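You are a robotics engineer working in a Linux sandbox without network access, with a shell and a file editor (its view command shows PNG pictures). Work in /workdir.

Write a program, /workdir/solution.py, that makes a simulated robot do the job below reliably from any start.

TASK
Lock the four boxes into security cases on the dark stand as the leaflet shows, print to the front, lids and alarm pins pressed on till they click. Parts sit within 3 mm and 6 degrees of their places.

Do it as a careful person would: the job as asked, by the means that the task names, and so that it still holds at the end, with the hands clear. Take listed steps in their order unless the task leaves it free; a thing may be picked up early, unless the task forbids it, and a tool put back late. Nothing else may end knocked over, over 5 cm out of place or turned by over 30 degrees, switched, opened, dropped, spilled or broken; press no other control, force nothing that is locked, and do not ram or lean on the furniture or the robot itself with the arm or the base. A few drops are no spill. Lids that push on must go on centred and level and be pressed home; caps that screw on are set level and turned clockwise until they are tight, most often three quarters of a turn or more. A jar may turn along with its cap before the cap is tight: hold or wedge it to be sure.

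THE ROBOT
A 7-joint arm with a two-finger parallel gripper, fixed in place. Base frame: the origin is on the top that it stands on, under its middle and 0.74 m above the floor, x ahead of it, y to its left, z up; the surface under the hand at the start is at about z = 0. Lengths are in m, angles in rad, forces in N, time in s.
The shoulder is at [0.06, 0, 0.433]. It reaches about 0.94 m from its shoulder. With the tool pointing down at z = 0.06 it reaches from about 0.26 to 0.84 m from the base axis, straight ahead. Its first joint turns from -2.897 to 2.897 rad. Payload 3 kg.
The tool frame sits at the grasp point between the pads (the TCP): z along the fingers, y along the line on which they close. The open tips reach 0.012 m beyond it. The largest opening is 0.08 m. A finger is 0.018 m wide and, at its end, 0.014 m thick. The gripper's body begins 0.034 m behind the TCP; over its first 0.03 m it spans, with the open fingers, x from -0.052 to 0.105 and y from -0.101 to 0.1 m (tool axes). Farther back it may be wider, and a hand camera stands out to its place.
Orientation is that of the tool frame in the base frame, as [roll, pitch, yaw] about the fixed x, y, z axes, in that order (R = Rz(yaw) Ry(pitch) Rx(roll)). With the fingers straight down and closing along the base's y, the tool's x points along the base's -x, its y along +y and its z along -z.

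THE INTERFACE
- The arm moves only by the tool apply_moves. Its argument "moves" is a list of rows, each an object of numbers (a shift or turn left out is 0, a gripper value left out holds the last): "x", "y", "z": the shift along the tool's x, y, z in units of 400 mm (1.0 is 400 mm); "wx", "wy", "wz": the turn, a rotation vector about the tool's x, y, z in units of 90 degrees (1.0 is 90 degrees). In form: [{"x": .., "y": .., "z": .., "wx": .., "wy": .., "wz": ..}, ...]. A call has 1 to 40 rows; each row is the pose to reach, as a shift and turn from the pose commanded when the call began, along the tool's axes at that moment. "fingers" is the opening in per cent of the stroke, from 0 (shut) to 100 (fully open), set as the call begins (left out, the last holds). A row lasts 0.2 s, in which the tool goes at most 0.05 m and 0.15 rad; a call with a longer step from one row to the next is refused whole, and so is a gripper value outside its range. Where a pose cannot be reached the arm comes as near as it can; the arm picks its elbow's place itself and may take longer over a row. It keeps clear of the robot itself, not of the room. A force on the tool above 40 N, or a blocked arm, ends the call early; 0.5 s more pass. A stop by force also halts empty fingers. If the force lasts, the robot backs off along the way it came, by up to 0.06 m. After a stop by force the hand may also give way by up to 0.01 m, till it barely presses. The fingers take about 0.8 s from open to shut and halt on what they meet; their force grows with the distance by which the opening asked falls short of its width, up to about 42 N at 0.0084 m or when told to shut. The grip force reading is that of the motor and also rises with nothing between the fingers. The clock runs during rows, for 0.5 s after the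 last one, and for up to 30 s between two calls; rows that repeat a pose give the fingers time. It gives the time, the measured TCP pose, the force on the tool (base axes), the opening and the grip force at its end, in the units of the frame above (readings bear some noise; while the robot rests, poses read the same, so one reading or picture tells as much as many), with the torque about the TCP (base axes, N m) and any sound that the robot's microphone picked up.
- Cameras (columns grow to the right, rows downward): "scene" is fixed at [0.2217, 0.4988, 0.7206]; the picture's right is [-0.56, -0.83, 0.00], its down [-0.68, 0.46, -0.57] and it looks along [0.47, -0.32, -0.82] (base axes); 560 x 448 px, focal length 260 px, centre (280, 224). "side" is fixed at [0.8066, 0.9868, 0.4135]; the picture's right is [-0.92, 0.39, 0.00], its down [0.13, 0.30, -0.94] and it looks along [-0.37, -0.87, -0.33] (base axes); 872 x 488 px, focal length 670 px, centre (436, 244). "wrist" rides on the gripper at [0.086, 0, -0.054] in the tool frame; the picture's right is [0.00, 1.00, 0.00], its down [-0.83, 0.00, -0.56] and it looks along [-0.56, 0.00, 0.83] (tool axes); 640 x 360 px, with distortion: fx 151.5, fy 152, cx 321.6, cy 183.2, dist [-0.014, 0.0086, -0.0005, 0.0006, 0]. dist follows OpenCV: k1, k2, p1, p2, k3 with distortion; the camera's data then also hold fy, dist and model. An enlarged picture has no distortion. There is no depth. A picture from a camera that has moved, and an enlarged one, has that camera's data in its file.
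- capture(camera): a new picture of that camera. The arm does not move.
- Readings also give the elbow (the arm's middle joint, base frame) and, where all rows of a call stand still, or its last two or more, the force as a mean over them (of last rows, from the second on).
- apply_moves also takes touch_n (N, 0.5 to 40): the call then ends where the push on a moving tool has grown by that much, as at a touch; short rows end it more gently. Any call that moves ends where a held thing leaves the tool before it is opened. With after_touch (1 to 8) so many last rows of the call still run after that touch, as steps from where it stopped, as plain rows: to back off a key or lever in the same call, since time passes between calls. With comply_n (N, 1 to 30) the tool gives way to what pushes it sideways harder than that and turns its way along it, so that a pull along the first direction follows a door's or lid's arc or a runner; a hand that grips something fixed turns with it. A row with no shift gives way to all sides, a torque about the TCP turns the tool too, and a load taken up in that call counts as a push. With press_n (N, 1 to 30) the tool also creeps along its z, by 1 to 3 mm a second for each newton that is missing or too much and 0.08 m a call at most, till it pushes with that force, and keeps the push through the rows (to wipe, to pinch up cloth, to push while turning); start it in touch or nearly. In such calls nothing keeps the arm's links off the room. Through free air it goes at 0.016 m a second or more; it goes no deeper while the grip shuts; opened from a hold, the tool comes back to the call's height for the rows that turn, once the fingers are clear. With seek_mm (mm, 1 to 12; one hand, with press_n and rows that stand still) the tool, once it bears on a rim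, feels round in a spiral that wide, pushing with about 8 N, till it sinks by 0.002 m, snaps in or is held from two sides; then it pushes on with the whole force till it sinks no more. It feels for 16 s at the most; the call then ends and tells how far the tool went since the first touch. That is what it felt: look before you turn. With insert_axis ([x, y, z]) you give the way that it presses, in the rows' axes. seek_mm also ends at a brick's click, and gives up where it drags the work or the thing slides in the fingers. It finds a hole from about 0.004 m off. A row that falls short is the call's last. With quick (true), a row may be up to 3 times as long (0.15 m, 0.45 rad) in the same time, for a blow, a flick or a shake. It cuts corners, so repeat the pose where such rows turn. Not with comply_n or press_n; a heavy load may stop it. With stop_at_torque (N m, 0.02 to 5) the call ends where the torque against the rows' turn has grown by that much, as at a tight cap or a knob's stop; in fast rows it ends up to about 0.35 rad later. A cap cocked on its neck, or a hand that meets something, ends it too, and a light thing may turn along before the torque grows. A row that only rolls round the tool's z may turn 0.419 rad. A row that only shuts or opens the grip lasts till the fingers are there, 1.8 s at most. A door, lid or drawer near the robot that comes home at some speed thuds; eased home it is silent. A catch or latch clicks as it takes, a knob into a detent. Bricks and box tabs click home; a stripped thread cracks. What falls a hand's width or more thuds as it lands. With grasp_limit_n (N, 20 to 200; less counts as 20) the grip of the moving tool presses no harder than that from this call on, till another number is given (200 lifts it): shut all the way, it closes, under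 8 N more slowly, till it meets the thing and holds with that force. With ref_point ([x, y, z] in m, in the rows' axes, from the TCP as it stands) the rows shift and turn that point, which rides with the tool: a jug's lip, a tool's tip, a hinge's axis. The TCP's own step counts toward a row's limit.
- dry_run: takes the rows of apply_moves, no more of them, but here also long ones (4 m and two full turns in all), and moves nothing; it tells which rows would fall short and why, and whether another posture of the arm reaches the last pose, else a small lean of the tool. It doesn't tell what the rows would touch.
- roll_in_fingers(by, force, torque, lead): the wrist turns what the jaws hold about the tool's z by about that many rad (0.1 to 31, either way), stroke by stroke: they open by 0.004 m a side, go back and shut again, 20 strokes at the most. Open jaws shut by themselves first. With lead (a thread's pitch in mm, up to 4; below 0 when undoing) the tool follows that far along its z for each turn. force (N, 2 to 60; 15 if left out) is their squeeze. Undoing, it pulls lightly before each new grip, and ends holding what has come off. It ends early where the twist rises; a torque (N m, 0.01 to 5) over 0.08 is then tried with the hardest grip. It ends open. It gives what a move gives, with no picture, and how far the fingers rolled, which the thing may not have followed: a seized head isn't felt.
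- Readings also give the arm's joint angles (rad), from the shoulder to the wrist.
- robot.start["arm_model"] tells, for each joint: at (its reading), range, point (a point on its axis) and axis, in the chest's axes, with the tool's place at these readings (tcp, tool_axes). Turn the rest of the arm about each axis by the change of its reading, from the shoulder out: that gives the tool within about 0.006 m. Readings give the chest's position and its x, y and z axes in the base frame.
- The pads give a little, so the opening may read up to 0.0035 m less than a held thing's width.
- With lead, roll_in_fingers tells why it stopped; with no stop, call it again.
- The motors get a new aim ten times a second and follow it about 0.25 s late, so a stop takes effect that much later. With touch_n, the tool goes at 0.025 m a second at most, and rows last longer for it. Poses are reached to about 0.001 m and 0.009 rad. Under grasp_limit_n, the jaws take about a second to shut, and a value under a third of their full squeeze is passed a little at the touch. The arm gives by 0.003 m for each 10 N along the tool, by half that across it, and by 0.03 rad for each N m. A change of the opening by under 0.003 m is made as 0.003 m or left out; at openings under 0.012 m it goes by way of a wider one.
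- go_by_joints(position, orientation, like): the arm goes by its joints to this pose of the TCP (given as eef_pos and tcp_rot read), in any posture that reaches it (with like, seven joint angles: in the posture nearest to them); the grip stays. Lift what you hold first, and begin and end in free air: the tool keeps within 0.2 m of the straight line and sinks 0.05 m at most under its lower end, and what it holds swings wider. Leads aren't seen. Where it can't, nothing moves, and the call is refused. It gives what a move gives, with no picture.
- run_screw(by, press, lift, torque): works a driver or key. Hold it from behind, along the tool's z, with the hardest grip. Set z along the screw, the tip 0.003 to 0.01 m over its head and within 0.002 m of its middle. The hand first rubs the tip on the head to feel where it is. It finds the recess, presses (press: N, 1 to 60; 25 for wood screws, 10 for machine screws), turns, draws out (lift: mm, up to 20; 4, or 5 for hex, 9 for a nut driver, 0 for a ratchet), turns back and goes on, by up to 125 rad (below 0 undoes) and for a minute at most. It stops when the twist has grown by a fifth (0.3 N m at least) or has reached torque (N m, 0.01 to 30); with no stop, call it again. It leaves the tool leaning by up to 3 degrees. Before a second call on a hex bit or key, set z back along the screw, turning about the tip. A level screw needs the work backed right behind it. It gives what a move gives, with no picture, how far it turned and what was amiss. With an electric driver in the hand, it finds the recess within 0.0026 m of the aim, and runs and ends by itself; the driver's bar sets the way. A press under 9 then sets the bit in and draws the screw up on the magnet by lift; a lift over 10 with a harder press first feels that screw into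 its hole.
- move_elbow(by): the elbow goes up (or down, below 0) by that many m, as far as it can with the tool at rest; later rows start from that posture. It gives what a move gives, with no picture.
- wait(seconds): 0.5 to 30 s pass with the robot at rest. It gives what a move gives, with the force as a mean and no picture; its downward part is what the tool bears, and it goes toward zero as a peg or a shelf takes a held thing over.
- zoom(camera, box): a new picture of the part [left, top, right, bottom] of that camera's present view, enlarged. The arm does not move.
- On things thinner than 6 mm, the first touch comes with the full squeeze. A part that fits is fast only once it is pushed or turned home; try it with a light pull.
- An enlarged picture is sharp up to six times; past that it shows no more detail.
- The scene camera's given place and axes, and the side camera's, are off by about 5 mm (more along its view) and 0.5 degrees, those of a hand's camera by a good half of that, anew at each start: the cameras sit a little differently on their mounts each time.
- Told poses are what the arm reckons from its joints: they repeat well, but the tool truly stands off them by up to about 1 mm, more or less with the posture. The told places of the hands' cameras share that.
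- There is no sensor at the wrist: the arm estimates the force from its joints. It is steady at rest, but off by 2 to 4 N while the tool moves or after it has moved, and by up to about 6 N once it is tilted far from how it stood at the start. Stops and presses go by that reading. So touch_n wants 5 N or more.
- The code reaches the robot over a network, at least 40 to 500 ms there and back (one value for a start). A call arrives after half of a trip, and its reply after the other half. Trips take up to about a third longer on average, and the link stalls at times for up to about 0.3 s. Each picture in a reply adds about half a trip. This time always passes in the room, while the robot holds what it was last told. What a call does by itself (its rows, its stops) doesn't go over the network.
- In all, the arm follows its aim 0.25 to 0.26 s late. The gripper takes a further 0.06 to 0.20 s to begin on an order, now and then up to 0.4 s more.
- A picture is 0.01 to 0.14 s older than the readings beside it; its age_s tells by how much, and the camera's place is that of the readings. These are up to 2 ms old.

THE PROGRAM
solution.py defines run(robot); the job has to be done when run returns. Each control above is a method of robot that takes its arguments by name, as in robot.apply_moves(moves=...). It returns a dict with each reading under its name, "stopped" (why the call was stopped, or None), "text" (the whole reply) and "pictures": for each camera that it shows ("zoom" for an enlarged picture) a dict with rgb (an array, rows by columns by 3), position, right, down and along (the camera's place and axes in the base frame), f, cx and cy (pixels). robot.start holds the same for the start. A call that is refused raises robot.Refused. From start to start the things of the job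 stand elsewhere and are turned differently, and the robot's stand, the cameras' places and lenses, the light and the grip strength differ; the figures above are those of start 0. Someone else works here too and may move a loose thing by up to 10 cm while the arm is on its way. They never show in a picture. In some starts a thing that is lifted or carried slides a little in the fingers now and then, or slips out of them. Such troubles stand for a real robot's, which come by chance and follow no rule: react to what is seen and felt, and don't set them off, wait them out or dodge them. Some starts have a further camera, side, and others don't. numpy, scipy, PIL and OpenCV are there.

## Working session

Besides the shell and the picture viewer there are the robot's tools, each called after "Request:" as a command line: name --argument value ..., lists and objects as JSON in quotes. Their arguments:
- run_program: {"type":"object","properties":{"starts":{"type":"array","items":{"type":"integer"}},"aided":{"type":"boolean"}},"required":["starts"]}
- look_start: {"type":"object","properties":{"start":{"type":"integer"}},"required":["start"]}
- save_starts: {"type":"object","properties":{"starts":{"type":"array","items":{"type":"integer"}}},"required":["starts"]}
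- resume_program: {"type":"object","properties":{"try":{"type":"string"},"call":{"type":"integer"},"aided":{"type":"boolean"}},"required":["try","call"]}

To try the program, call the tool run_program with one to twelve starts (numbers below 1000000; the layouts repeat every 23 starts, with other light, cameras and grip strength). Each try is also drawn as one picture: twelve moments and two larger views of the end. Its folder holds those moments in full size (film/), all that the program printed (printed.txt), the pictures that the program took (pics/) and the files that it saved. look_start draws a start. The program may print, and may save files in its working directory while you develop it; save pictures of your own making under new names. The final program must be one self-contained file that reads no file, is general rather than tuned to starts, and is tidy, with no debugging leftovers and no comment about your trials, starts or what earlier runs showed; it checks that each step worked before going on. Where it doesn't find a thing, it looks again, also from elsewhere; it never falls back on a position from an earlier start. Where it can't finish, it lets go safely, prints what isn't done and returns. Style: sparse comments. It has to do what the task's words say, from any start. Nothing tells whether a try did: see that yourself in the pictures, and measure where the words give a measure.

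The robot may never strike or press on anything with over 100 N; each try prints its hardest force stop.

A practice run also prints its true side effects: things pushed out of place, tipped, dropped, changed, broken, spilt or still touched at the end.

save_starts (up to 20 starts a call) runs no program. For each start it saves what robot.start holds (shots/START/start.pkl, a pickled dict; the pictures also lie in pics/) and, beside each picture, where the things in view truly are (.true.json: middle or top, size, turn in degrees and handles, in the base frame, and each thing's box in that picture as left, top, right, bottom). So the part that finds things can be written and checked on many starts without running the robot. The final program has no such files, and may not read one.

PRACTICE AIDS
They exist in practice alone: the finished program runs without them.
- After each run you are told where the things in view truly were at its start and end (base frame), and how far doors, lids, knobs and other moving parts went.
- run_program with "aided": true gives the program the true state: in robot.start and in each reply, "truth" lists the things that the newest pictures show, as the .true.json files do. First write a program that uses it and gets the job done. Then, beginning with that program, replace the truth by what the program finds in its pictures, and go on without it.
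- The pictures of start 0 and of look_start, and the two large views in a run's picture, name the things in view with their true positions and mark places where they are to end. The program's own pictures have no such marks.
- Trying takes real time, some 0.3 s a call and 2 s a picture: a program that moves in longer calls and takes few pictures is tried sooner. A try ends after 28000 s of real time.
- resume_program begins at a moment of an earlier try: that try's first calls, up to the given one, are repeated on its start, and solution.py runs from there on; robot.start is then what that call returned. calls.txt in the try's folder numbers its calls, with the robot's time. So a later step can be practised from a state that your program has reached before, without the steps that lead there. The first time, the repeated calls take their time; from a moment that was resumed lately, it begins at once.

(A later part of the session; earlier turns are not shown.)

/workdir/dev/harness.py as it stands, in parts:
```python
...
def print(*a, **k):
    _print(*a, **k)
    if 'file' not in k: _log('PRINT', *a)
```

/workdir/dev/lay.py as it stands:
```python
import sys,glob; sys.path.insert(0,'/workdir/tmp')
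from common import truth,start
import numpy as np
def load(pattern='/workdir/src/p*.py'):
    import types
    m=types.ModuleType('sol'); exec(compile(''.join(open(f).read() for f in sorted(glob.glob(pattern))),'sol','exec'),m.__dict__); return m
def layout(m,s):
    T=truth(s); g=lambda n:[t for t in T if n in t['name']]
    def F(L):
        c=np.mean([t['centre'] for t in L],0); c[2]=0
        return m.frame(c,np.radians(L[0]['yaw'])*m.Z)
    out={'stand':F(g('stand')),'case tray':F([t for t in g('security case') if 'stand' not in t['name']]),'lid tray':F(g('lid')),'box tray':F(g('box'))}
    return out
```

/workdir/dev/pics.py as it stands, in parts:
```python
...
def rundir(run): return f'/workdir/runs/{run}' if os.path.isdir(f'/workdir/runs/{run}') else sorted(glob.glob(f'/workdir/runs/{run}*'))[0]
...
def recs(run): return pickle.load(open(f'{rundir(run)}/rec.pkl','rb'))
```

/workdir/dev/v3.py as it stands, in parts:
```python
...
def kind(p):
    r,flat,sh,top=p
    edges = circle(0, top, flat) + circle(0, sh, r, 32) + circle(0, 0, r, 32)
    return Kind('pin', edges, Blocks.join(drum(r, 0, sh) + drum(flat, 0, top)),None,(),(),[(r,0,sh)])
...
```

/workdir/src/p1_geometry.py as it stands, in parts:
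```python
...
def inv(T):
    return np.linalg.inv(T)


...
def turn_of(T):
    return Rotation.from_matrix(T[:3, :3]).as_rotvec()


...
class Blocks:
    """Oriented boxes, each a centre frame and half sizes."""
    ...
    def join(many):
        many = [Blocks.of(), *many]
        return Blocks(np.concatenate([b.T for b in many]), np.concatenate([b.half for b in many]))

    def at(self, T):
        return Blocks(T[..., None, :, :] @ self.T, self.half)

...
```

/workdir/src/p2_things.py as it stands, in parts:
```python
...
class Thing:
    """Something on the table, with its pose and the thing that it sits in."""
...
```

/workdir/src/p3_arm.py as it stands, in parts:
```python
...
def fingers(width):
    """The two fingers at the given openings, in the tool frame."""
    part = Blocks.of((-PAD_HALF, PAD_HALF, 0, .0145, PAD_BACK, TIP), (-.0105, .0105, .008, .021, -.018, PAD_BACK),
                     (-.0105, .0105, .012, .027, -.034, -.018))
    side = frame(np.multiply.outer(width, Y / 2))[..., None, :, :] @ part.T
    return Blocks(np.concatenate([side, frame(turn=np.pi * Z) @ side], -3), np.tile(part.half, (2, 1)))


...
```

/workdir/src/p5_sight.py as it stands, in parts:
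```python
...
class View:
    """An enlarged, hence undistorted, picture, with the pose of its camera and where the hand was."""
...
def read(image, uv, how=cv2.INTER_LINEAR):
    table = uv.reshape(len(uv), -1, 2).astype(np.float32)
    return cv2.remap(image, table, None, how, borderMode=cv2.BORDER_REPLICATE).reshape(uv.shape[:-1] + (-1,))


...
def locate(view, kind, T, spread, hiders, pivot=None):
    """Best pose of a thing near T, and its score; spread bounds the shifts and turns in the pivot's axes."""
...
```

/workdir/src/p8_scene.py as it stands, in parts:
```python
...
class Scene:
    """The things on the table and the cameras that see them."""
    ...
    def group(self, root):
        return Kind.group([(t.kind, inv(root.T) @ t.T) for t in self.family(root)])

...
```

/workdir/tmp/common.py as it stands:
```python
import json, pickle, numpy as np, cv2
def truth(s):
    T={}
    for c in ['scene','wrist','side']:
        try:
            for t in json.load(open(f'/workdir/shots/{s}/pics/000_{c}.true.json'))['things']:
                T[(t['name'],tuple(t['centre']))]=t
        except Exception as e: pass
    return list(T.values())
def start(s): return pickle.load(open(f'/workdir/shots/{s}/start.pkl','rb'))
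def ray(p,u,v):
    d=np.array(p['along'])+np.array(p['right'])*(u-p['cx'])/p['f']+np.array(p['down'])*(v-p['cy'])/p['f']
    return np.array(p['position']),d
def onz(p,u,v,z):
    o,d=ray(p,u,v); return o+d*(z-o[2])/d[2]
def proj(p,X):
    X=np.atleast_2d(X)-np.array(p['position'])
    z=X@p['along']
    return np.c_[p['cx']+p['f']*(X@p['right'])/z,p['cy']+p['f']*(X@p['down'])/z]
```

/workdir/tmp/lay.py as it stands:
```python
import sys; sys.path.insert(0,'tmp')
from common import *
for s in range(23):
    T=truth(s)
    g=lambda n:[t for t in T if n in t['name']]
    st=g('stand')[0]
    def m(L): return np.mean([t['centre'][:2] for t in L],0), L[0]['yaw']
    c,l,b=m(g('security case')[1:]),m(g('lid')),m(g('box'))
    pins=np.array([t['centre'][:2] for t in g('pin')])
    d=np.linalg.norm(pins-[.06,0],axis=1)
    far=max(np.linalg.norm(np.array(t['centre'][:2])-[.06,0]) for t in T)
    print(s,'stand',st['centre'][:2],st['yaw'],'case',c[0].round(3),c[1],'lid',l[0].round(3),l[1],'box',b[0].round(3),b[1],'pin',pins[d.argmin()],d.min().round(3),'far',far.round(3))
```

```bash
cd /workdir; cat src/p4_grips.py src/p7_motion.py; cat dev/view.py dev/t25.py
```

```text
# ---------------------------------------------------------------- choosing a grip

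def face_grips(kind, bounds, closing, dips, face):
    """Tool poses, widths and costs for fingers that reach over one face of a zone."""
    low, high = np.reshape(bounds, (3, 2)).T
    size, across, topmost = high - low, np.cross(closing, face), face[2] > .5
    room = max(np.abs(across) @ size / 2 - PAD_HALF, 0)
    offsets = np.linspace(-room, room, 2 * int(room / (.008 if topmost else .016) + .6) + 1) if room > .004 else [0]
    tilts = np.radians(np.arange(-56, 57, 7) if topmost else np.arange(-54, 55, 9))
    middle, width = (low + high) / 2 + face * size / 2, closing @ size
    for side, tilt, offset, dip in itertools.product((1, -1), tilts, offsets, dips):
        z, y = np.sin(tilt) * across - np.cos(tilt) * face, side * closing
        tcp = middle + offset * across + (TIP * np.cos(tilt) + PAD_HALF * abs(np.sin(tilt)) - dip) * face
        x = np.cross(y, z)
        cost = ((dips[0] - dip) * 60 + max(width - .06, 0) * 40 + .3 * (not topmost)
                + (.15 * (1 - x[0]) if kind is not PIN else 1. * (dips[0] < .01)))
        if kind.hue:
            # How a box or pin leans in the fingers shows only if the camera sees one of its sides.
            eye = place(axes(x, y, z, tcp), CAMERA[:3, 3]) - (low + high) / 2
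            cost += 1.5 * (1 - np.clip((np.abs(eye) - size / 2)[:2].max() / np.linalg.norm(eye) / .3, 0, 1)) ** 2
        yield axes(x, y, z, tcp), width, cost


class Grips:
    """Ways to set the hand on a part: tool poses in the part's frame, with width, opening and cost."""

    def __init__(self, kind, found, play):
        self.kind = kind
        self.T, self.width, self.cost = (np.array(column) for column in zip(*found))
        self.opening = np.minimum(self.width + play, STROKE)

    @staticmethod
    def holding(kind):
        faces = (Z, X, -Z) if kind is PIN else (Z, X, Y, -X, -Y, -Z)
        found = [grip for bounds, closings, dips in kind.zones for k in closings for face in faces
                 if not face[k] and bounds[2 * k + 1] - bounds[2 * k] < STROKE - .006
                 for grip in face_grips(kind, bounds, np.eye(3)[k], dips, face)]
        T, width, _ = (np.array(column) for column in zip(*found))
        own = np.minimum(fingers(width + .002).at(T).gap(kind.hull) + .004, HAND.at(T).gap(kind.hull))
        return Grips(kind, itertools.compress(found, own > .004), .012)

    @staticmethod
    def pressing(kind):
        """Shut fingertips on the middle of the part's top."""
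        top, found = 2 * kind.hull.half[0, 2] * Z, []
        for yaw, tilt in itertools.product(np.arange(24) * np.pi / 12, np.radians(np.arange(-42, 43, 7))):
            T = frame(turn=yaw * Z) @ frame(turn=(np.pi + tilt) * Y)
            T[:3, 3] = top - place(T, np.array([PAD_HALF * np.sign(round(-T[2, 0], 3)), 0, TIP]))
            found.append((T, 0, 0))
        return Grips(kind, found, 0)

    @staticmethod
    def sliding():
        """The fingers in two of the stand's pockets, on the web between them."""
        front, back = ROWS['wide'] + HALVES['wide'][1] + PLAY, ROWS['tall'] - HALVES['tall'][1] - PLAY
        found = [grip for x in COLUMNS for grip in face_grips(STAND, (x, x, front, back, 0, STAND_TOP), Y, (.011,), Z)]
        return Grips(STAND, [grip for grip in found if grip[0][2, 2] < -.95], .01)

    def rate(self, T, rise, room, most, handicap=0, count=3000):
        """For each grip that costs under the most: its cost on the part at T, the tool's pose and the posture."""
        spins = 1 if self.kind is not PIN or not self.width.any() else 18 if most < 1.5 and T[2, 2] > .99 else 40
        tools = (T @ frame(turn=np.outer(np.arange(spins), 2 * np.pi / spins * Z)))[None] @ self.T[:, None]
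        tilt = np.arccos(np.clip(-tools[..., 2, 2], -1, 1))
        lever = np.cross(tools[..., :3, 3] - place(T, self.kind.hull.T[0, :3, 3]), tools[..., :3, 1])[..., 2]
        cost = (tilt ** 2 + (lever / .05) ** 2 + 3 * np.maximum(-tools[..., 2, 0] - .3, 0)) / 2 + squeeze(1.15 - tilt, 0, .15)
        prior, q = (self.cost + handicap)[:, None] + cost, np.zeros(cost.shape + (7,))

        def cheapest(n):
            cost[(cost + prior >= most) | (cost + prior > np.sort(cost + prior, None)[:n][-1])] = np.inf
            return np.isfinite(cost)

        if (tried := cheapest(4 * count)).any():
            cost[tried] += hand_cost(tools[tried], self.opening[tried.nonzero()[0]], room)
        if (tried := cheapest(count)).any():
            extra, run = best_posture(raised(tools[tried][:, None], np.array([0, rise])), room)
            overhung = np.isinf(hand_cost(raised(tools[tried], .025), self.opening[tried.nonzero()[0]], room))
            cost[tried], q[tried] = np.where(overhung, np.inf, cost[tried] + extra), run[:, 0]
        best = np.arange(len(cost)), cost.argmin(1)
        return cost[best], tools[best], q[best]


def hand_cost(T, opening, room):
    """Cost of the hand's nearness to the room, for tool poses T."""
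    if len(T) > BATCH:
        return np.concatenate([hand_cost(T[k:k + BATCH], opening[k:k + BATCH], room) for k in range(0, len(T), BATCH)])
    body = HAND.at(T).gap(room.near(T[..., :3, 3], .19))
    tips = fingers(opening).at(T).gap(room.near(T[..., :3, 3], .08))
    return squeeze(body, .003, .012) + .3 * squeeze(tips, .0008, .0015) + .5 * squeeze(HAND.at(T).gap(PLATE), .016, .025)


# ---------------------------------------------------------------- moving the arm

def between(A, B, fractions):
    fractions = np.asarray(fractions)[:, None]
    T = frame(turn=fractions * turn_of(B @ inv(A))) @ A
    T[:, :3, 3] = A[:3, 3] + fractions * (B - A)[:3, 3]
    return T


def eased(A, B, pace=.035):
    """A straight run of poses that starts and ends gently."""
    distance, angle = apart(A, B)
    t = np.linspace(0, 1, int(1.5 * max(distance / pace, angle / .12)) + 3)[1:]
    return list(between(A, B, t * t * (3 - 2 * t)))


def steady(A, B, pace):
    return list(between(A, B, np.linspace(0, 1, int(apart(A, B)[0] / pace) + 2)[1:]))


class Space:
    """The postures that keep the arm, and the body that it carries, a margin off the room and off the robot."""

    def __init__(self, room, body, margin):
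        self.room, self.body, self.margin = room, body, margin

    def clear(self, q0, q1):
        q = np.linspace(q0, q1, int(np.abs(q1 - q0).max() / .04) + 1)
        T = forward(q)[0]
        to_room, to_self = arm_gaps(q, self.room)
        to_trunk = self.body.distances(place(inv(T), TRUNK[:, :3])) - TRUNK[:, 3:]
        return (min(to_room.min(), to_self.min(), to_trunk.min()) > self.margin / 2 and T[:, 2, 2].max() < .3
                and self.body.at(T).gap(self.room.near(T[:, :3, 3], .22)).min() > self.margin)

    def column(self, T, q, least):
        """The clear postures straight above T, each with its rise and the tool's height."""
        found = []
        for rise in np.r_[np.arange(0, least, .02), least + np.arange(0, .24, .015)]:
            q = track(raised(T, rise), q)
            if q is None or rise and min(arm_gaps(q, self.room)) < .004:
                break
            if rise >= least and self.clear(q, q):
                found.append((rise, T[2, 3] + rise, q))
        return found

    def route(self, starts, goals):
        """How far to rise in one column, and the postures to swing through to the other; none if no way is found."""
        def cost(pair):
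            (rise, start, _), (drop, goal, _) = pair
            return max(start, goal) + .3 * (rise + drop) + .02 * (rise > 0)

        if not (starts and goals):
            return 0, []
        for (rise, _, q0), (_, _, q1) in sorted(itertools.product(starts, goals), key=cost):
            if self.clear(q0, q1):
                return rise, [q1]
        trees = [[[q] for *_, q in column[:7:2]] for column in (starts, goals)]
        middle, chance = (starts[0][2] + goals[0][2]) / 2, np.random.default_rng(0)
        for k, spread in enumerate(np.linspace(.15, 1, 1200)):
            via = (middle + spread * chance.normal(size=7)).clip(LIMITS[:, 0] + .1, LIMITS[:, 1] - .1)
            if not self.clear(via, via):
                continue
            nearest = [min(tree, key=lambda path: np.linalg.norm(path[-1] - via)) for tree in trees]
            joins = [self.clear(path[-1], via) for path in nearest]
            if all(joins):
                way = self.shortened(nearest[0] + [via] + nearest[1][::-1])
                return next(rise for rise, _, q in starts if q is way[0]), way[1:]
            if any(joins) and k > 300:
                side = joins.index(True)
                trees[side].append(nearest[side] + [via])
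        return 0, []

    def shortened(self, way):
        skip = next(k for k in range(len(way) - 1, 0, -1) if k == 1 or self.clear(way[0], way[k]))
        return way[:1] + (self.shortened(way[skip:]) if skip < len(way) - 1 else way[skip:])


class Arm:
    """The robot's moves, in base-frame poses."""

    def __init__(self, robot):
        self.robot, self.clicks, self.least_width = robot, 0, -1
        self.note(robot.start)
        self.aim = self.T

    def note(self, reply, aim=None):
        self.T = frame(reply['eef_pos'], Rotation.from_euler('xyz', reply['tcp_rot']).as_rotvec())
        self.q, self.force = np.array(reply['joint angles']), np.array(reply['wrist_force'])
        self.width, self.stopped = reply['grip_width'], reply['stopped']
        self.aim = self.T if self.stopped else aim
        self.clicks += any(word in line for line in reply['text'].splitlines() if line.startswith('heard') for word in ('click', 'snap'))
        if self.width < self.least_width:
            raise Trouble('the part slipped out of the fingers')

    def follow(self, poses, opening=None, **options):
        """Runs through the poses; false if the arm was stopped."""
        if opening is not None:
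            options['fingers'] = float(np.clip(100 * opening / STROKE, 0, 100))
        for k in range(0, len(poses), 40):
            part = poses[k:k + 40]
            rows = [np.r_[D[:3, 3] / .4, turn_of(D) / (np.pi / 2)].tolist() for D in inv(self.aim) @ part]
            moves = [dict(zip(('x', 'y', 'z', 'wx', 'wy', 'wz'), row)) for row in rows]
            self.note(self.robot.apply_moves(moves=moves, **options), part[-1])
            if self.stopped:
                return False
        return True

    def glide(self, T, opening=None):
        """Goes straight to T through free air."""
        if not self.follow(eased(self.aim, T), opening) or apart(self.T, T)[0] > .004:
            self.aim = self.T
            raise Trouble('the arm fell short of its aim')

    def feel(self, T, pace, force):
        """Goes straight toward T; false if it met that force on the way."""
        return self.follow(steady(self.aim, T, pace), touch_n=force)

    def grip(self, opening):
        self.least_width = -1
        self.follow([self.aim], opening)

    def swing(self, q):
        """Goes to a posture along the straight line between the joint angles, in hops that hardly bow."""
        def flat(q0, q1):
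            path = forward(np.linspace(q0, q1, 15))[0][:, :3, 3]
            bow = np.linalg.norm(path - np.linspace(path[0], path[-1], 15), axis=1).max()
            return bow < .16 and path[:, 2].min() > min(path[0, 2], path[-1, 2]) - .035

        hops = next(h for h in (np.linspace(self.q, q, n) for n in itertools.count(2)) if all(map(flat, h, h[1:])))
        for q in hops[1:]:
            self.hop(q)

    def hop(self, q, splits=3):
        T = forward(q)[0]
        try:
            self.note(self.robot.go_by_joints(position=T[:3, 3].tolist(), like=q.tolist(),
                                              orientation=Rotation.from_matrix(T[:3, :3]).as_euler('xyz').tolist()), T)
        except self.robot.Refused:
            if splits:
                self.hop((self.q + q) / 2, splits - 1)
                self.hop(q, splits - 1)
            else:
                self.follow(list(forward(np.linspace(self.q, q, int(np.abs(q - self.q).sum() / .06) + 2))[0]))
        if self.stopped:
            raise Trouble('the arm was stopped on its way')

    def rise(self, height, way=Z):
        """Goes straight up by that much, or as far as the arm can."""
        q = self.q
        goals = [T for T in frame(np.linspace(0, height * way, 6)[1:]) @ self.aim if q is not None and (q := track(T, q)) is not None]
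        if goals and not self.follow(eased(self.aim, goals[-1])):
            raise Trouble('the arm was stopped on its way up')
        if apart(self.aim, self.T)[0] > .004:
            self.aim = self.T

    def back_away(self, room, body):
        """Turns the joints a little, to take the links away from whatever they are close to."""
        options = self.q + np.random.default_rng(0).uniform(-.2, .2, (200, 7))
        paths = np.linspace(self.q, options.clip(LIMITS[:, 0] + .05, LIMITS[:, 1] - .05), 6, axis=1)
        gaps = np.minimum(*arm_gaps(paths, room))
        for k in np.argsort(-gaps[:, -1]):
            if gaps[k].argmin() == 0 and body.at(forward(paths[k])[0]).gap(room).min() > .01:
                return self.swing(paths[k, -1])

    def travel(self, T, q, least, room, load=Blocks.of()):
        """Goes over everything in the room to a place at least so high above T, where the posture would be q."""
        body = Blocks.join([HAND, fingers(self.width), load])
        for _ in range(2):
            if min(arm_gaps(self.q, room)) < .004:
                self.back_away(room, body)
        for margin in (.018, .018, .009, .009, .004):
            space = Space(room, body, margin)
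            rise, stops = space.route(space.column(forward(self.q)[0], self.q, 0), space.column(T, q, least))
            if rise:
                self.rise(rise + .003)
            if stops and Space(room, body, .6 * margin).clear(self.q, stops[0]):
                for stop in stops:
                    self.swing(stop)
                return
        raise NoWay('no clear way for the arm')
"""view.py RUN index...  : the program's zooms with its fits"""
from lay import *; from pics import *; from show import *
m=load(); KINDS={k.name:k for k in [*m.CASES.values(),*m.BOXES.values(),*m.LIDS.values(),m.PIN,m.STAND,m.LEAFLET,*m.TRAYS]}
Zs=zooms(sys.argv[1]); R=recs(sys.argv[1]); ims=[]
for a in sys.argv[2:]:
    i=int(a.rstrip('r')); rs=[r for r in R if r['index']==i]
    v=m.View(Zs[i],rs[0]['correction'] if rs else np.eye(4))
    ims.append(label(overlay(m,v,[] if a[-1]=='r' else [(m.Kind('',r['edges'],m.Blocks(*r['solids']),rounds=r['rounds']),r['R'],m.Blocks(*r['hiders'])) for r in rs if r['score']>float(__import__('os').environ.get('TH',0))][-12:],S=1),f'{i} '+' '.join(f"{r['kind']} {r['score']:.2f}" for r in rs[-3:])))
sheet(ims,'/workdir/tmp/a.png',2)
from PIL import Image; import cv2
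from lay import *; from pics import *; from show import *
m=load(); run=sys.argv[1]
Zs=zooms(run); R=recs(run); ims=[]
for a in sys.argv[2:]:
    i=int(a); rs=[r for r in R if r['index']==i]
    v=m.View(Zs[i],rs[0]['correction'])
    r=rs[0]
    k=m.Kind('',r['edges'],m.Blocks(*r['solids']),rounds=r['rounds'])
    uv=v.project(r['R'],k.edges.reshape(-1,3)); lo=(uv.min(0)-15).astype(int).clip(0); hi=(uv.max(0)+15).astype(int)
    S=3
    raw=cv2.resize(v.rgb,None,fx=S,fy=S,interpolation=cv2.INTER_CUBIC)
    raw=np.clip((raw.astype(float)-60)*2.0,0,255).astype(np.uint8)
    im=raw.copy()
    s=m.Sighting(v,k,r['R'],m.Blocks(*r['hiders']))
    for p in v.project(r['R'],s.points): cv2.circle(im,tuple(((p+.5)*S).astype(int)),1,(255,0,0),-1)
    ims+= [x[lo[1]*S:hi[1]*S,lo[0]*S:hi[0]*S] for x in (raw,im)]
H=max(i.shape[0] for i in ims)
Image.fromarray(np.hstack([np.pad(i,((0,H-i.shape[0]),(0,4),(0,0))) for i in ims])).save('/workdir/tmp/a.png')
```

```bash
cd /workdir/dev; python view.py 032_start71 51 56 61 71 73 75; cat ../runs/032_start71/printed.txt | tail -40
```

```text
the pin is not where it was
the pin is not where it was
the pin is not where it was
the pin is not where it was
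All four boxes are locked in their cases.
```

View /workdir/tmp/a.png

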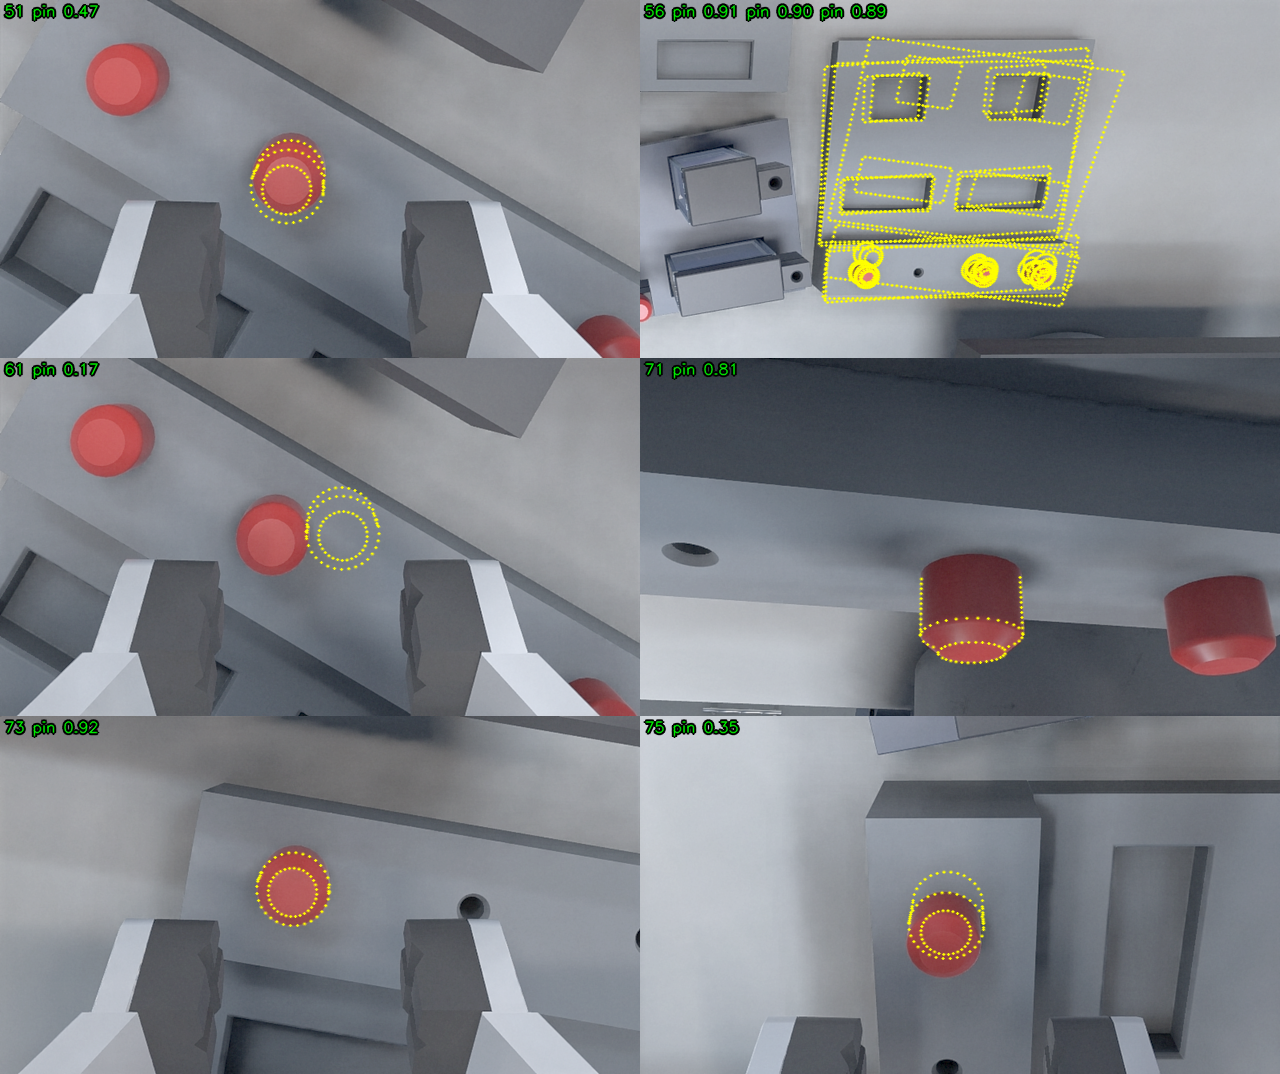

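Request:
save_starts --starts '[71]'

```text
shots/71: start.pkl, pics/000_scene.true.json, pics/000_wrist.true.json, pics/000_side.true.json
```

```bash
cd /workdir; for r in runs/032_*; do echo $r; grep -c "not where it was" $r/log.txt; grep -A1 "EXTRA stopped" $r/log.txt | grep -v '^--' | cut -c1-150 | sed 's/the force on the tool//' | head -12; done; cat dev/lay.py dev/pics.py | head -80; cat dev/harness.py
```

```text
runs/032_start109
0
runs/032_start113
0
runs/032_start69
0
runs/032_start70
0
  #36 EXTRA stopped in row 4: the held thing left the tool; the commanded pose is now the measured one ['stopped in row 4: the held thing left the too
  #36 t83 n4 z122.8  FAIL [ 0.2 -0.4  0.1 -3.9 -2.8  1. ] F [-1.  0.  0.] w23.4
  #87 EXTRA stopped in row 6:  changed by as much as was asked; the commanded pose now lies on the row's line, as far along as th
  #87 t227 n6 z33.9  FAIL [ 0.1  0.1  2.2 -1.9  0.3  2. ] F [-1. -1.  1.] w33.4 8
  #114 EXTRA stopped in row 4: the held thing left the tool; the commanded pose is now the measured one ['stopped in row 4: the held thing left the to
  #114 t273 n4 z148.2  FAIL [ 0.3  0.  -2.3 -3.1 -1.2 -3.4] F [-1.  1. -1.] w0.0
runs/032_start71
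4
  #286 EXTRA stopped in row 5:  passed its limit at 40 N (the readings are from after the stop); the commanded pose is now the me
  #286 t561 n5 z53.6  FAIL [ 0.2  0.2  0.6 -1.7 -0.8  3. ] F [-1. -1. -0.] w30.6 9
  #304 EXTRA stopped in row 4:  changed by as much as was asked; the commanded pose now lies on the row's line, as far along as t
  #304 t611 n4 z53.7  FAIL [ 0.   0.1  0.3 -4.3  2.3 -1.2] F [-1.  0. -0.] w30.6 9
runs/032_start76
0
runs/032_start83
0
runs/032_start86
0
  #172 EXTRA stopped in row 3:  changed by as much as was asked; the commanded pose now lies on the row's line, as far along as t
  #172 t442 n3 z104.5  FAIL [0.1 0.1 0.4 1.9 1.4 1.4] F [ 2. -2.  3.] w39.6 10
  #276 EXTRA stopped in row 4:  changed by as much as was asked; the commanded pose now lies on the row's line, as far along as t
  #276 t695 n7 z14.2  FAIL [-0.1 -0.2 12.1 -0.8  1.7  1. ] F [1. 0. 0.] w33.3 8
runs/032_start90
0
  #120 EXTRA stopped in row 15:  changed by as much as was asked; the commanded pose now lies on the row's line, as far along as 
  #120 t244 n15 z121.2  FAIL [-0.1 -0.1  1.3  1.   0.4 -6. ] F [-1. -0.  1.] w30.8 10
runs/032_start96
0
import sys,glob; sys.path.insert(0,'/workdir/tmp')
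from common import truth,start
import numpy as np
def load(pattern='/workdir/src/p*.py'):
    import types
    m=types.ModuleType('sol'); exec(compile(''.join(open(f).read() for f in sorted(glob.glob(pattern))),'sol','exec'),m.__dict__); return m
def layout(m,s):
    T=truth(s); g=lambda n:[t for t in T if n in t['name']]
    def F(L):
        c=np.mean([t['centre'] for t in L],0); c[2]=0
        return m.frame(c,np.radians(L[0]['yaw'])*m.Z)
    out={'stand':F(g('stand')),'case tray':F([t for t in g('security case') if 'stand' not in t['name']]),'lid tray':F(g('lid')),'box tray':F(g('box'))}
    return out
import json,glob,pickle,os,numpy as np,cv2
def rundir(run): return f'/workdir/runs/{run}' if os.path.isdir(f'/workdir/runs/{run}') else sorted(glob.glob(f'/workdir/runs/{run}*'))[0]
def zooms(run):
    out=[None]
    for f in sorted(glob.glob(f'{rundir(run)}/pics/*_zoom.json'),key=lambda f:int(f.split('/')[-1].split('_')[0])):
        p=json.load(open(f)); p={k:(np.array(v) if isinstance(v,list) else v) for k,v in p.items()}; p['rgb']=cv2.imread(f[:-4]+'png')[...,::-1].copy(); p['file']=f; p['index']=len(out); out.append(p)
    return out
def recs(run): return pickle.load(open(f'{rundir(run)}/rec.pkl','rb'))


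# ======== development harness
import pickle as _pk, time as _time
_LOG = open('log.txt', 'w'); _REC = []; _Z = [0]
np.set_printoptions(suppress=True, linewidth=200)
def _log(*a):
    print(*a, file=_LOG); _LOG.flush()
def _d(A, B):
    D = inv(A) @ B
    return np.r_[D[:3, 3] * 1e3, turn_of(D) * 1e3].round(1)
def _w(A, B):
    return np.r_[(B - A)[:3, 3] * 1e3, turn_of(B @ inv(A)) * 1e3].round(1)
class _Robot:
    def __init__(s, r): s.r = r; s.start = r.start; s.Refused = r.Refused; s.n = 0; s.last = r.start; s.truth = r.start.get('truth')
    def __getattr__(s, name):
        def call(**kw):
            s.n += 1
            try: rep = getattr(s.r, name)(**kw)
            except s.r.Refused as e:
                _log(f'  #{s.n} {name} REFUSED', e); raise
            if name == 'zoom':
                _Z[0] += 1; s.truth = rep.get('truth')
                rep['pictures']['zoom']['index'] = _Z[0]
            elif 'time_s' in rep:
                s.last = rep
                extra = [l for l in rep['text'].split('\n') if l.split(':')[0] not in ('time_s', 'eef_pos', 'tcp_rot', 'wrist_force', 'ft_torque', 'grip_width', 'gripper_force', 'joint angles', 'elbow', 'chest position', 'chest axes', 'mean force', 'stopped') and not l.startswith(('joints allow', 'stops so far', 'hardest press'))]
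                if extra or rep['stopped']: _log(f'  #{s.n} EXTRA', rep['stopped'], extra)
            return rep
        return call
_follow, _swing, _locate, _vinit = Arm.follow, Arm.swing, locate, View.__init__
def _f(self, poses, opening=None, **o):
    ok = None
    try:
        ok = _follow(self, poses, opening, **o)
        return ok
    finally:
        _log(f'  #{self.robot.n} t{self.robot.last["time_s"]:.0f} n{len(poses)} z{poses[-1][2,3]*1e3:.1f}', '' if opening is None else f'o{opening*1e3:.0f}', '' if ok else 'FAIL', _w(poses[-1], self.T), 'F', self.force.round(0), f'w{self.width*1e3:.1f}', *o.values())
def _s(self, q):
    try: _swing(self, q)
    finally: _log(f'  #{self.robot.n} t{self.robot.last["time_s"]:.0f} swing', (self.T[:3,3]*1e3).round(), q.round(1), 'dq', np.abs(q - self.q).max().round(2), f'w{self.width*1e3:.1f}')
def _vi(self, picture, correction=np.eye(4), hand=Blocks.of()):
    _vinit(self, picture, correction, hand); self.index = picture.get('index'); self.correction = correction
def locate(view, kind, T, spread, hiders, pivot=None):
    R, score = _locate(view, kind, T, spread, hiders, pivot)
    if spread[1] == .0012: return R, score
    P = T if pivot is None else pivot
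    _log(f'  see[{view.index}] {kind.name} {score:.2f}', _d(P, R @ inv(T) @ P), f'f{view.f:.0f}', (R[:3, 3]*1e3).round(1), round(np.degrees(yaw_of(R)), 1))
    _REC.append(dict(index=view.index, correction=view.correction, kind=kind.name, T=T, R=R, score=score, spread=spread, hiders=(hiders.T, hiders.half), pivot=pivot, edges=kind.edges, solids=(kind.solids.T, kind.solids.half), rounds=kind.rounds))
    return R, score
Arm.follow, Arm.swing, View.__init__ = _f, _s, _vi
def _wrap(cls, name, fmt):
    old = getattr(cls, name)
    def new(self, *a, **k):
        t0 = _time.process_time(); _log(f'{name}', fmt(self, *a, **k)); r = old(self, *a, **k); dt = _time.process_time() - t0
        if dt > 2: _log(f'  ({name} cpu {dt:.1f})')
        return r
    setattr(cls, name, new)
_wrap(Job, 'pick', lambda s, p: f'{p.part.kind.name} cost {p.cost:.2f} tcp {(p.grip[:3, 3] * 1e3).round()} x {p.grip[:3, 0].round(2)}' + ('' if p.step.final else f' ASIDE up {p.step.home()[2, :3].round(1)} at {(p.step.home()[:3, 3] * 1e3).round()}'))
_fh = Scene.find_held
def _find_held(self, view, part, trust):
    T, P, acc, got = part.T, self.arm.T, self.accept, []
    self.accept = lambda t, R, s: got.append((R, s)) or acc(t, R, s)
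    try: ok = _fh(self, view, part, trust)
    finally: del self.accept
    R, score = got[0]; kind = part.kind; hiders = self.hiders(view, part)
    _log(f'  held[{view.index}] {kind.name} {score:.2f}', _d(P, R @ inv(T) @ P), ok)
    _REC.append(dict(index=view.index, correction=view.correction, kind=kind.name, T=T, R=R, score=score, spread=(.011, .0006, .011, .012, .28, .012), hiders=(hiders.T, hiders.half), pivot=P, edges=kind.edges, solids=(kind.solids.T, kind.solids.half), rounds=kind.rounds))
    return ok
Scene.find_held = _find_held
_wrap(Job, 'slide', lambda s, p: f'{_d(p.part.T, p.step.home())} cost {p.cost:.2f}')
_wrap(Job, 'put', lambda s, *a: '')
_wrap(Scene, 'review', lambda s, *a: '')
_wrap(Planner, 'regrasp', lambda s, p, *a: f'{p.kind.name} direct {a[1].cost if len(a) > 1 else None}')
_wrap(Job, 'push_home', lambda s, p, *a: p.kind.name)
_wrap(Scene, 'search_round', lambda s, p, c, *a: f'{p.kind.name} {(c * 1e3).round()}')
_hunt = hunt; _HUNTS = []
def hunt(clues, kind, solids, centre, radius, ceiling, guesses):
    t0 = _time.process_time(); T, score = _hunt(clues, kind, solids, centre, radius, ceiling, guesses)
    _log(f'  HUNT {[c.view.index for c in clues]} {kind.name} {score:.2f} at', (place(T, kind.hull.T[0, :3, 3]) * 1e3).round(), 'up', T[2, :3].round(2), f'ceil {ceiling:.3f} cpu {_time.process_time() - t0:.0f}')
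    for c in clues:
        _REC.append(dict(index=c.view.index, correction=c.view.correction, kind=kind.name, T=T, R=T, score=score, hiders=(c.hiders.T, c.hiders.half), edges=kind.edges, solids=(kind.solids.T, kind.solids.half), rounds=kind.rounds, hand=(c.view.hand.T, c.view.hand.half), hunt=(centre, radius, ceiling, guesses), state=_state(_JOB[0]), pivot=None))
    return T, score
_JOB = []; _jinit = Job.__init__
def _ji(self, robot):
    _jinit(self, robot); _JOB.append(self)
Job.__init__ = _ji
_KINDS = {k.name: k for k in [*ORDER, STAND, LEAFLET, *TRAYS]}
_STATES = {}
def _state(job):
    sc = job.scene
    return dict(things=[(t.kind.name, t.T.tolist(), sc.things.index(t.seat) if t.seat else None, {k: v for k, v in vars(t).items() if isinstance(v, (bool, int))}) for t in sc.things], correction=sc.correction.tolist(), mount=sc.mount.tolist())
def _restore(job, st):
    sc = job.scene; sc.things = [Thing(_KINDS[n], np.array(T)) for n, T, _, _ in st['things']]
    for t, (_, _, k, flags) in zip(sc.things, st['things']):
        t.seat = None if k is None else sc.things[k]; vars(t).update(flags)
    sc.correction, sc.mount = np.array(st['correction']), np.array(st['mount'])
    sc.stand, sc.leaflet = sc.things[:2]; sc.trays = {t.kind.name: t for t in sc.things if t.kind in TRAYS}
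_advance = Job.advance
def _adv(self):
    _STATES[self.arm.robot.n] = _state(self); _log(f'== advance after call {self.arm.robot.n}')
    return _advance(self)
Job.advance = _adv
_print = print
def print(*a, **k):
    _print(*a, **k)
    if 'file' not in k: _log('PRINT', *a)
```

```bash
cd /workdir/dev; cat > t40.py <<'E'
from lay import *; from pics import *
np.set_printoptions(suppress=True,linewidth=200,precision=1)
m=load()
for s in (71,2):
    for t in truth(s): print(s,t['name'],np.array(t['centre'])*1e3,t['yaw'])
E
python t40.py; cat ../tmp/common.py; ls ../shots | wc -l
```

```text
71 security case stand [ 406. -212.   13.] -170.0
71 tall security case [ 773. -277.   55.] -174.0
71 face serum box [ 195. -325.   49.] -180.0
71 tall security case [ 648. -290.   55.] -174.0
71 face serum box [  95. -325.   49.] -180.0
71 wide security case [ 764. -198.   39.] -174.0
71 whitening strips box [ 195. -245.   33.] -180.0
71 wide security case [ 640. -210.   39.] -174.0
71 whitening strips box [  95. -245.   33.] -180.0
71 short case lid [ 472. -435.   16.] -180.0
71 alarm pin [  70. -180.   30.] 180.0
71 short case lid [ 347. -436.   16.] -180.0
71 alarm pin [ 120. -180.   30.] -180.0
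71 long case lid [ 472. -355.   16.] -180.0
71 alarm pin [ 170. -180.   30.] -180.0
71 long case lid [ 347. -356.   16.] -180.0
2 security case stand [ 406. -212.   13.] -170.0
2 tall security case [ 773. -277.   55.] -174.0
2 face serum box [ 195. -325.   49.] -180.0
2 tall security case [ 648. -290.   55.] -174.0
2 face serum box [  95. -325.   49.] -180.0
2 wide security case [ 764. -198.   39.] -174.0
2 whitening strips box [ 195. -245.   33.] -180.0
2 wide security case [ 640. -210.   39.] -174.0
2 whitening strips box [  95. -245.   33.] -180.0
2 short case lid [ 472. -435.   16.] -180.0
2 alarm pin [  70. -180.   30.] 180.0
2 short case lid [ 347. -436.   16.] -180.0
2 alarm pin [ 120. -180.   30.] -180.0
2 long case lid [ 472. -355.   16.] -180.0
2 alarm pin [ 170. -180.   30.] -180.0
2 long case lid [ 347. -356.   16.] -180.0
import json, pickle, numpy as np, cv2
def truth(s):
    T={}
    for c in ['scene','wrist','side']:
        try:
            for t in json.load(open(f'/workdir/shots/{s}/pics/000_{c}.true.json'))['things']:
                T[(t['name'],tuple(t['centre']))]=t
        except Exception as e: pass
    return list(T.values())
def start(s): return pickle.load(open(f'/workdir/shots/{s}/start.pkl','rb'))
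def ray(p,u,v):
    d=np.array(p['along'])+np.array(p['right'])*(u-p['cx'])/p['f']+np.array(p['down'])*(v-p['cy'])/p['f']
    return np.array(p['position']),d
def onz(p,u,v,z):
    o,d=ray(p,u,v); return o+d*(z-o[2])/d[2]
def proj(p,X):
    X=np.atleast_2d(X)-np.array(p['position'])
    z=X@p['along']
    return np.c_[p['cx']+p['f']*(X@p['right'])/z,p['cy']+p['f']*(X@p['down'])/z]
86
```

```bash
cd /workdir/dev; cat > t41.py <<'E'
from lay import *; from pics import *
import re,glob,os
np.set_printoptions(suppress=True,linewidth=200,precision=1)
m=load()
for d in sorted(glob.glob('/workdir/runs/0[23]*_start*')):
    s=int(d.split('start')[-1])
    if not os.path.exists(d+'/states.pkl'): continue
    S=pickle.load(open(d+'/states.pkl','rb'))
    if not S: continue
    st=S[min(S)]
    L=layout(m,s%23)
    C=np.array(st['correction'])
    out=[]
    for n,T,_,_ in st['things']:
        if n in L:
            T=np.array(T); D=T[:2,3]-L[n][:2,3]
            out.append(np.linalg.norm(D)*1e3)
    print(d.split('/')[-1].ljust(14), min(S), (C[:3,3]*1e3), (m.turn_of(C)*1e3), np.array(out))
E
python t41.py
```

```text
027_start1052  15 [-1.  -1.9 -9. ] [-7.3 -5.8  1.4] [0.6 0.7 0.9 0.8]
027_start32    21 [-1.9 -5.5  4. ] [ 0.2 -4.1 -2.9] [0.2 0.8 1.4 0.8]
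027_start55    19 [0.3 1.9 2.1] [-0.2 -2.5  3.9] [1.1 1.  1.  0.7]
027_start63    13 [-1.  -0.8  3.9] [-3.1  1.9 -0.7] [1.  1.  0.7 1.2]
029_start101   25 [ 1.6 -0.7 -1.7] [ 2.7 -5.5  0.5] [1.1 2.1 1.4 1.4]
029_start73    19 [-0.3 -0.7 -2.6] [1.  2.7 1.4] [0.8 1.6 0.6 1. ]
029_start78    17 [-0.8  2.4 -2.5] [-2.8  1.8 -3.1] [0.8 0.8 1.7 1.1]
029_start82    14 [ 0.5 -1.4 -2.9] [ 0.3 -0.6 -1.6] [0.2 0.6 0.7 0.5]
029_start86    19 [ 1.  -0.2 -1.3] [-2.6 -1.1 -3.7] [  2.7 209.7   3.2   0.6]
029_start87    16 [-1.7 -4.5  1.6] [-4.8  0.2 -0.2] [1.1 0.7 1.  1. ]
030_start73    0 [-0.3 -0.7 -2.6] [1.  2.7 1.4] [0.4 1.2 0.2 1.2]
032_start109   19 [ 3.3 -3.9  6.3] [-6.7 -2.5 -1.2] [0.7 1.1 0.3 0.8]
032_start113   13 [ 2.2 -0.5 -0.1] [-4.2  4.2 -6.7] [0.8 0.9 0.9 1. ]
032_start69    14 [-0.5 -1.  -1.3] [1.7 4.7 2. ] [0.6 0.3 0.8 0.4]
032_start70    14 [-0.1  0.7  1.6] [-3.6  7.2  0.1] [1.7 0.8 1.6 0.7]
032_start71    13 [ 1.4 -2.4  2.4] [-2.3 -5.2  2.6] [6.  6.3 5.1 5. ]
032_start76    14 [-1.5  0.5  5.6] [-1.   3.   4.7] [0.5 0.6 0.5 0.6]
032_start83    12 [ 3.2  1.6 -0.5] [-3.3  2.7 -2.8] [1.1 0.3 0.8 1.2]
032_start86    16 [ 1.3 -0.5 -1.9] [-4.8 -3.6 -2.1] [2.4 2.4 2.1 1.5]
032_start90    16 [-3.  -0.9  3.2] [-8.4 -0.7 -5.1] [1.1 1.3 1.7 1.3]
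032_start96    16 [ 3.   1.1 -0.5] [ 1.1 -5.   5.9] [3.8 3.4 3.9 3.1]
```

```bash
cd /workdir/dev; cat > t42.py <<'E'
"""offline calibration"""
from lay import *; from pics import *
import re,glob,os,types
np.set_printoptions(suppress=True,linewidth=200,precision=1)
m=load()
KINDS={k.name:k for k in [*m.ORDER,m.STAND,m.LEAFLET,*m.TRAYS]}
def data(run):
    d=rundir(run); s=int(d.split('start')[-1])
    S=pickle.load(open(d+'/states.pkl','rb')); st=S[min(S)]
    R=recs(run)
    fi=[r['index'] for r in R if r['kind']=='fingers']
    files=sorted(glob.glob(f'{d}/pics/*_zoom.json'),key=lambda f:int(f.split('/')[-1].split('_')[0]))
    Z=[None]
    for f in files:
        if int(f.split('/')[-1].split('_')[0])>min(S): break
        p=json.load(open(f)); p={k:(np.array(v) if isinstance(v,list) else v) for k,v in p.items()}; p['rgb']=cv2.imread(f[:-4]+'png')[...,::-1].copy(); p['index']=len(Z); Z.append(p)
    return s,st,R,fi,Z
def scene(st):
    sc=m.Scene.__new__(m.Scene); sc.things=[m.Thing(KINDS[n],np.array(T)) for n,T,_,_ in st['things']]
    for t,(_,_,k,fl) in zip(sc.things,st['things']): t.seat=None if k is None else sc.things[k]
    sc.mount=np.array(st['mount']); sc.correction=np.eye(4)
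    sc.stand,sc.leaflet=sc.things[:2]; sc.trays={t.kind.name:t for t in sc.things if t.kind in m.TRAYS}
    return sc
def view(sc,p,C):
    v=m.View(p); tool=v.T@m.inv(sc.mount); v.T=v.T@C; v.hand=m.Blocks.join([m.fingers(.08),m.HAND_FRONT]).at(tool); v.tool=tool; return v
def judge(s,st,R,fi,Z,C):
    sc=scene(st); L=layout(m,s%23); out=[]
    for root in [sc.stand,*sc.trays.values()]:
        rs=[r for r in R if r['kind']==root.kind.name and r['index'] and fi[-1]<r['index']<len(Z) and r['score']>.6]
        if not rs: continue
        r=rs[0]; v=view(sc,Z[r['index']],C)
        T0=v.T@m.inv(view(sc,Z[r['index']],r['correction']).T)@r['R']
        T,score=m.locate(v,sc.group(root),T0,(.003,.003,.003,.02,.02,.02),v.hand)
        out.append(np.r_[(T[:3,3]-L[root.kind.name][:3,3])*1e3,T[2,:2]*1e3])
    return np.array(out)
if __name__=='__main__':
  for run in sys.argv[1:]:
    s,st,R,fi,Z=data(run); print(run,fi,len(Z))
    print(judge(s,st,R,fi,Z,np.array(st['correction'])))
    print(judge(s,st,R,fi,Z,np.eye(4)))
E
python t42.py 032_start71 032_start96 032_start86 032_start69; ls ../runs/032_start71/pics | head -20
```

```text
032_start71 [3, 5] 8
[[  5.5   2.5  -0.7 -11.4  -0.8]]
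[[ 4.5  2.2  2.1 -7.9  0.9]]
032_start96 [2, 4] 12
[[ 0.2  3.8 -1.4 -8.3 -2.4]
 [-1.4  3.5 -1.  -3.4 -5.8]
 [ 0.5  4.3 -0.1 -4.7 -0.9]]
[[ 0.7  4.5 -1.9 -5.2 -3.3]
 [ 1.   4.8 -0.8 -0.3 -6.9]
 [-1.   5.4 -1.5 -1.2 -1.7]]
032_start86 [3, 5] 11
[[-0.2 -2.  -1.7  3.7 -1.3]
 [ 1.4 -1.7 -0.7 -3.5 -3.3]
 [-0.8 -2.  -0.2  2.8  1.5]]
[[ 0.2 -2.9 -3.8  9.9  0.5]
 [ 1.8 -2.6 -1.   2.6 -1.3]
 [-0.5 -2.9 -4.   8.9  3.1]]
032_start69 [4, 6] 9
[[-0.   0.6 -1.4  0.   0. ]]
[[ 0.4  3.5 -1.7 -5.1 -1.5]]
000_scene.json
000_scene.png
000_side.json
000_side.png
000_wrist.json
000_wrist.png
002_zoom.json
002_zoom.png
006_zoom.json
006_zoom.png
007_zoom.json
007_zoom.png
010_zoom.json
010_zoom.png
011_zoom.json
011_zoom.png
012_zoom.json
012_zoom.png
013_zoom.json
013_zoom.png
```

```bash
cd /workdir/dev; python - <<'E'
s=open('t42.py').read()
s=s.replace("if int(f.split('/')[-1].split('_')[0])>min(S): break","if len(Z)>fi[-1]+7: break")
open('t42.py','w').write(s)
E
python t42.py 032_start71 032_start96 032_start86 032_start69; python view.py 032_start71 2 3 4 5
```

```text
032_start71 [3, 5] 13
[[  5.5   2.5  -0.7 -11.4  -0.8]
 [  4.5   4.8  -0.7  -4.9  -2.8]
 [  5.4   1.2   0.3  -5.1  -3. ]
 [  4.4   2.5  -0.7  -2.    1.3]]
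[[ 4.5  2.2  2.1 -7.9  0.9]
 [ 3.8  3.3  3.1 -1.7 -0.5]
 [ 4.6  2.4  2.3 -1.8 -1. ]
 [ 4.3  2.3  2.6  1.2  3.5]]
032_start96 [2, 4] 12
[[ 0.2  3.8 -1.4 -8.3 -2.4]
 [-1.4  3.5 -1.  -3.4 -5.8]
 [ 0.5  4.3 -0.1 -4.7 -0.9]]
[[ 0.7  4.5 -1.9 -5.2 -3.3]
 [ 1.   4.8 -0.8 -0.3 -6.9]
 [-1.   5.4 -1.5 -1.2 -1.7]]
032_start86 [3, 5] 13
[[-0.2 -2.  -1.7  3.7 -1.3]
 [ 1.4 -1.7 -0.7 -3.5 -3.3]
 [-0.8 -2.  -0.2  2.8  1.5]
 [ 0.4 -1.6 -1.   2.8  9.9]]
[[ 0.2 -2.9 -3.8  9.9  0.5]
 [ 1.8 -2.6 -1.   2.6 -1.3]
 [-0.5 -2.9 -4.   8.9  3.1]
 [ 0.7 -2.4 -2.7  9.  11.6]]
032_start69 [4, 6] 14
[[-0.   0.6 -1.4  0.   0. ]
 [-0.   0.2 -0.4 -1.2 -1.1]
 [-0.3  0.6 -0.1  1.3  0.4]
 [ 0.2  0.4 -1.4  2.   5.9]]
[[ 0.4  3.5 -1.7 -5.1 -1.5]
 [ 0.2  3.2 -2.3 -6.5 -1.4]
 [ 0.2  3.3  1.  -4.1  0.1]
 [ 0.6  3.2 -1.8 -3.4  5.3]]
```

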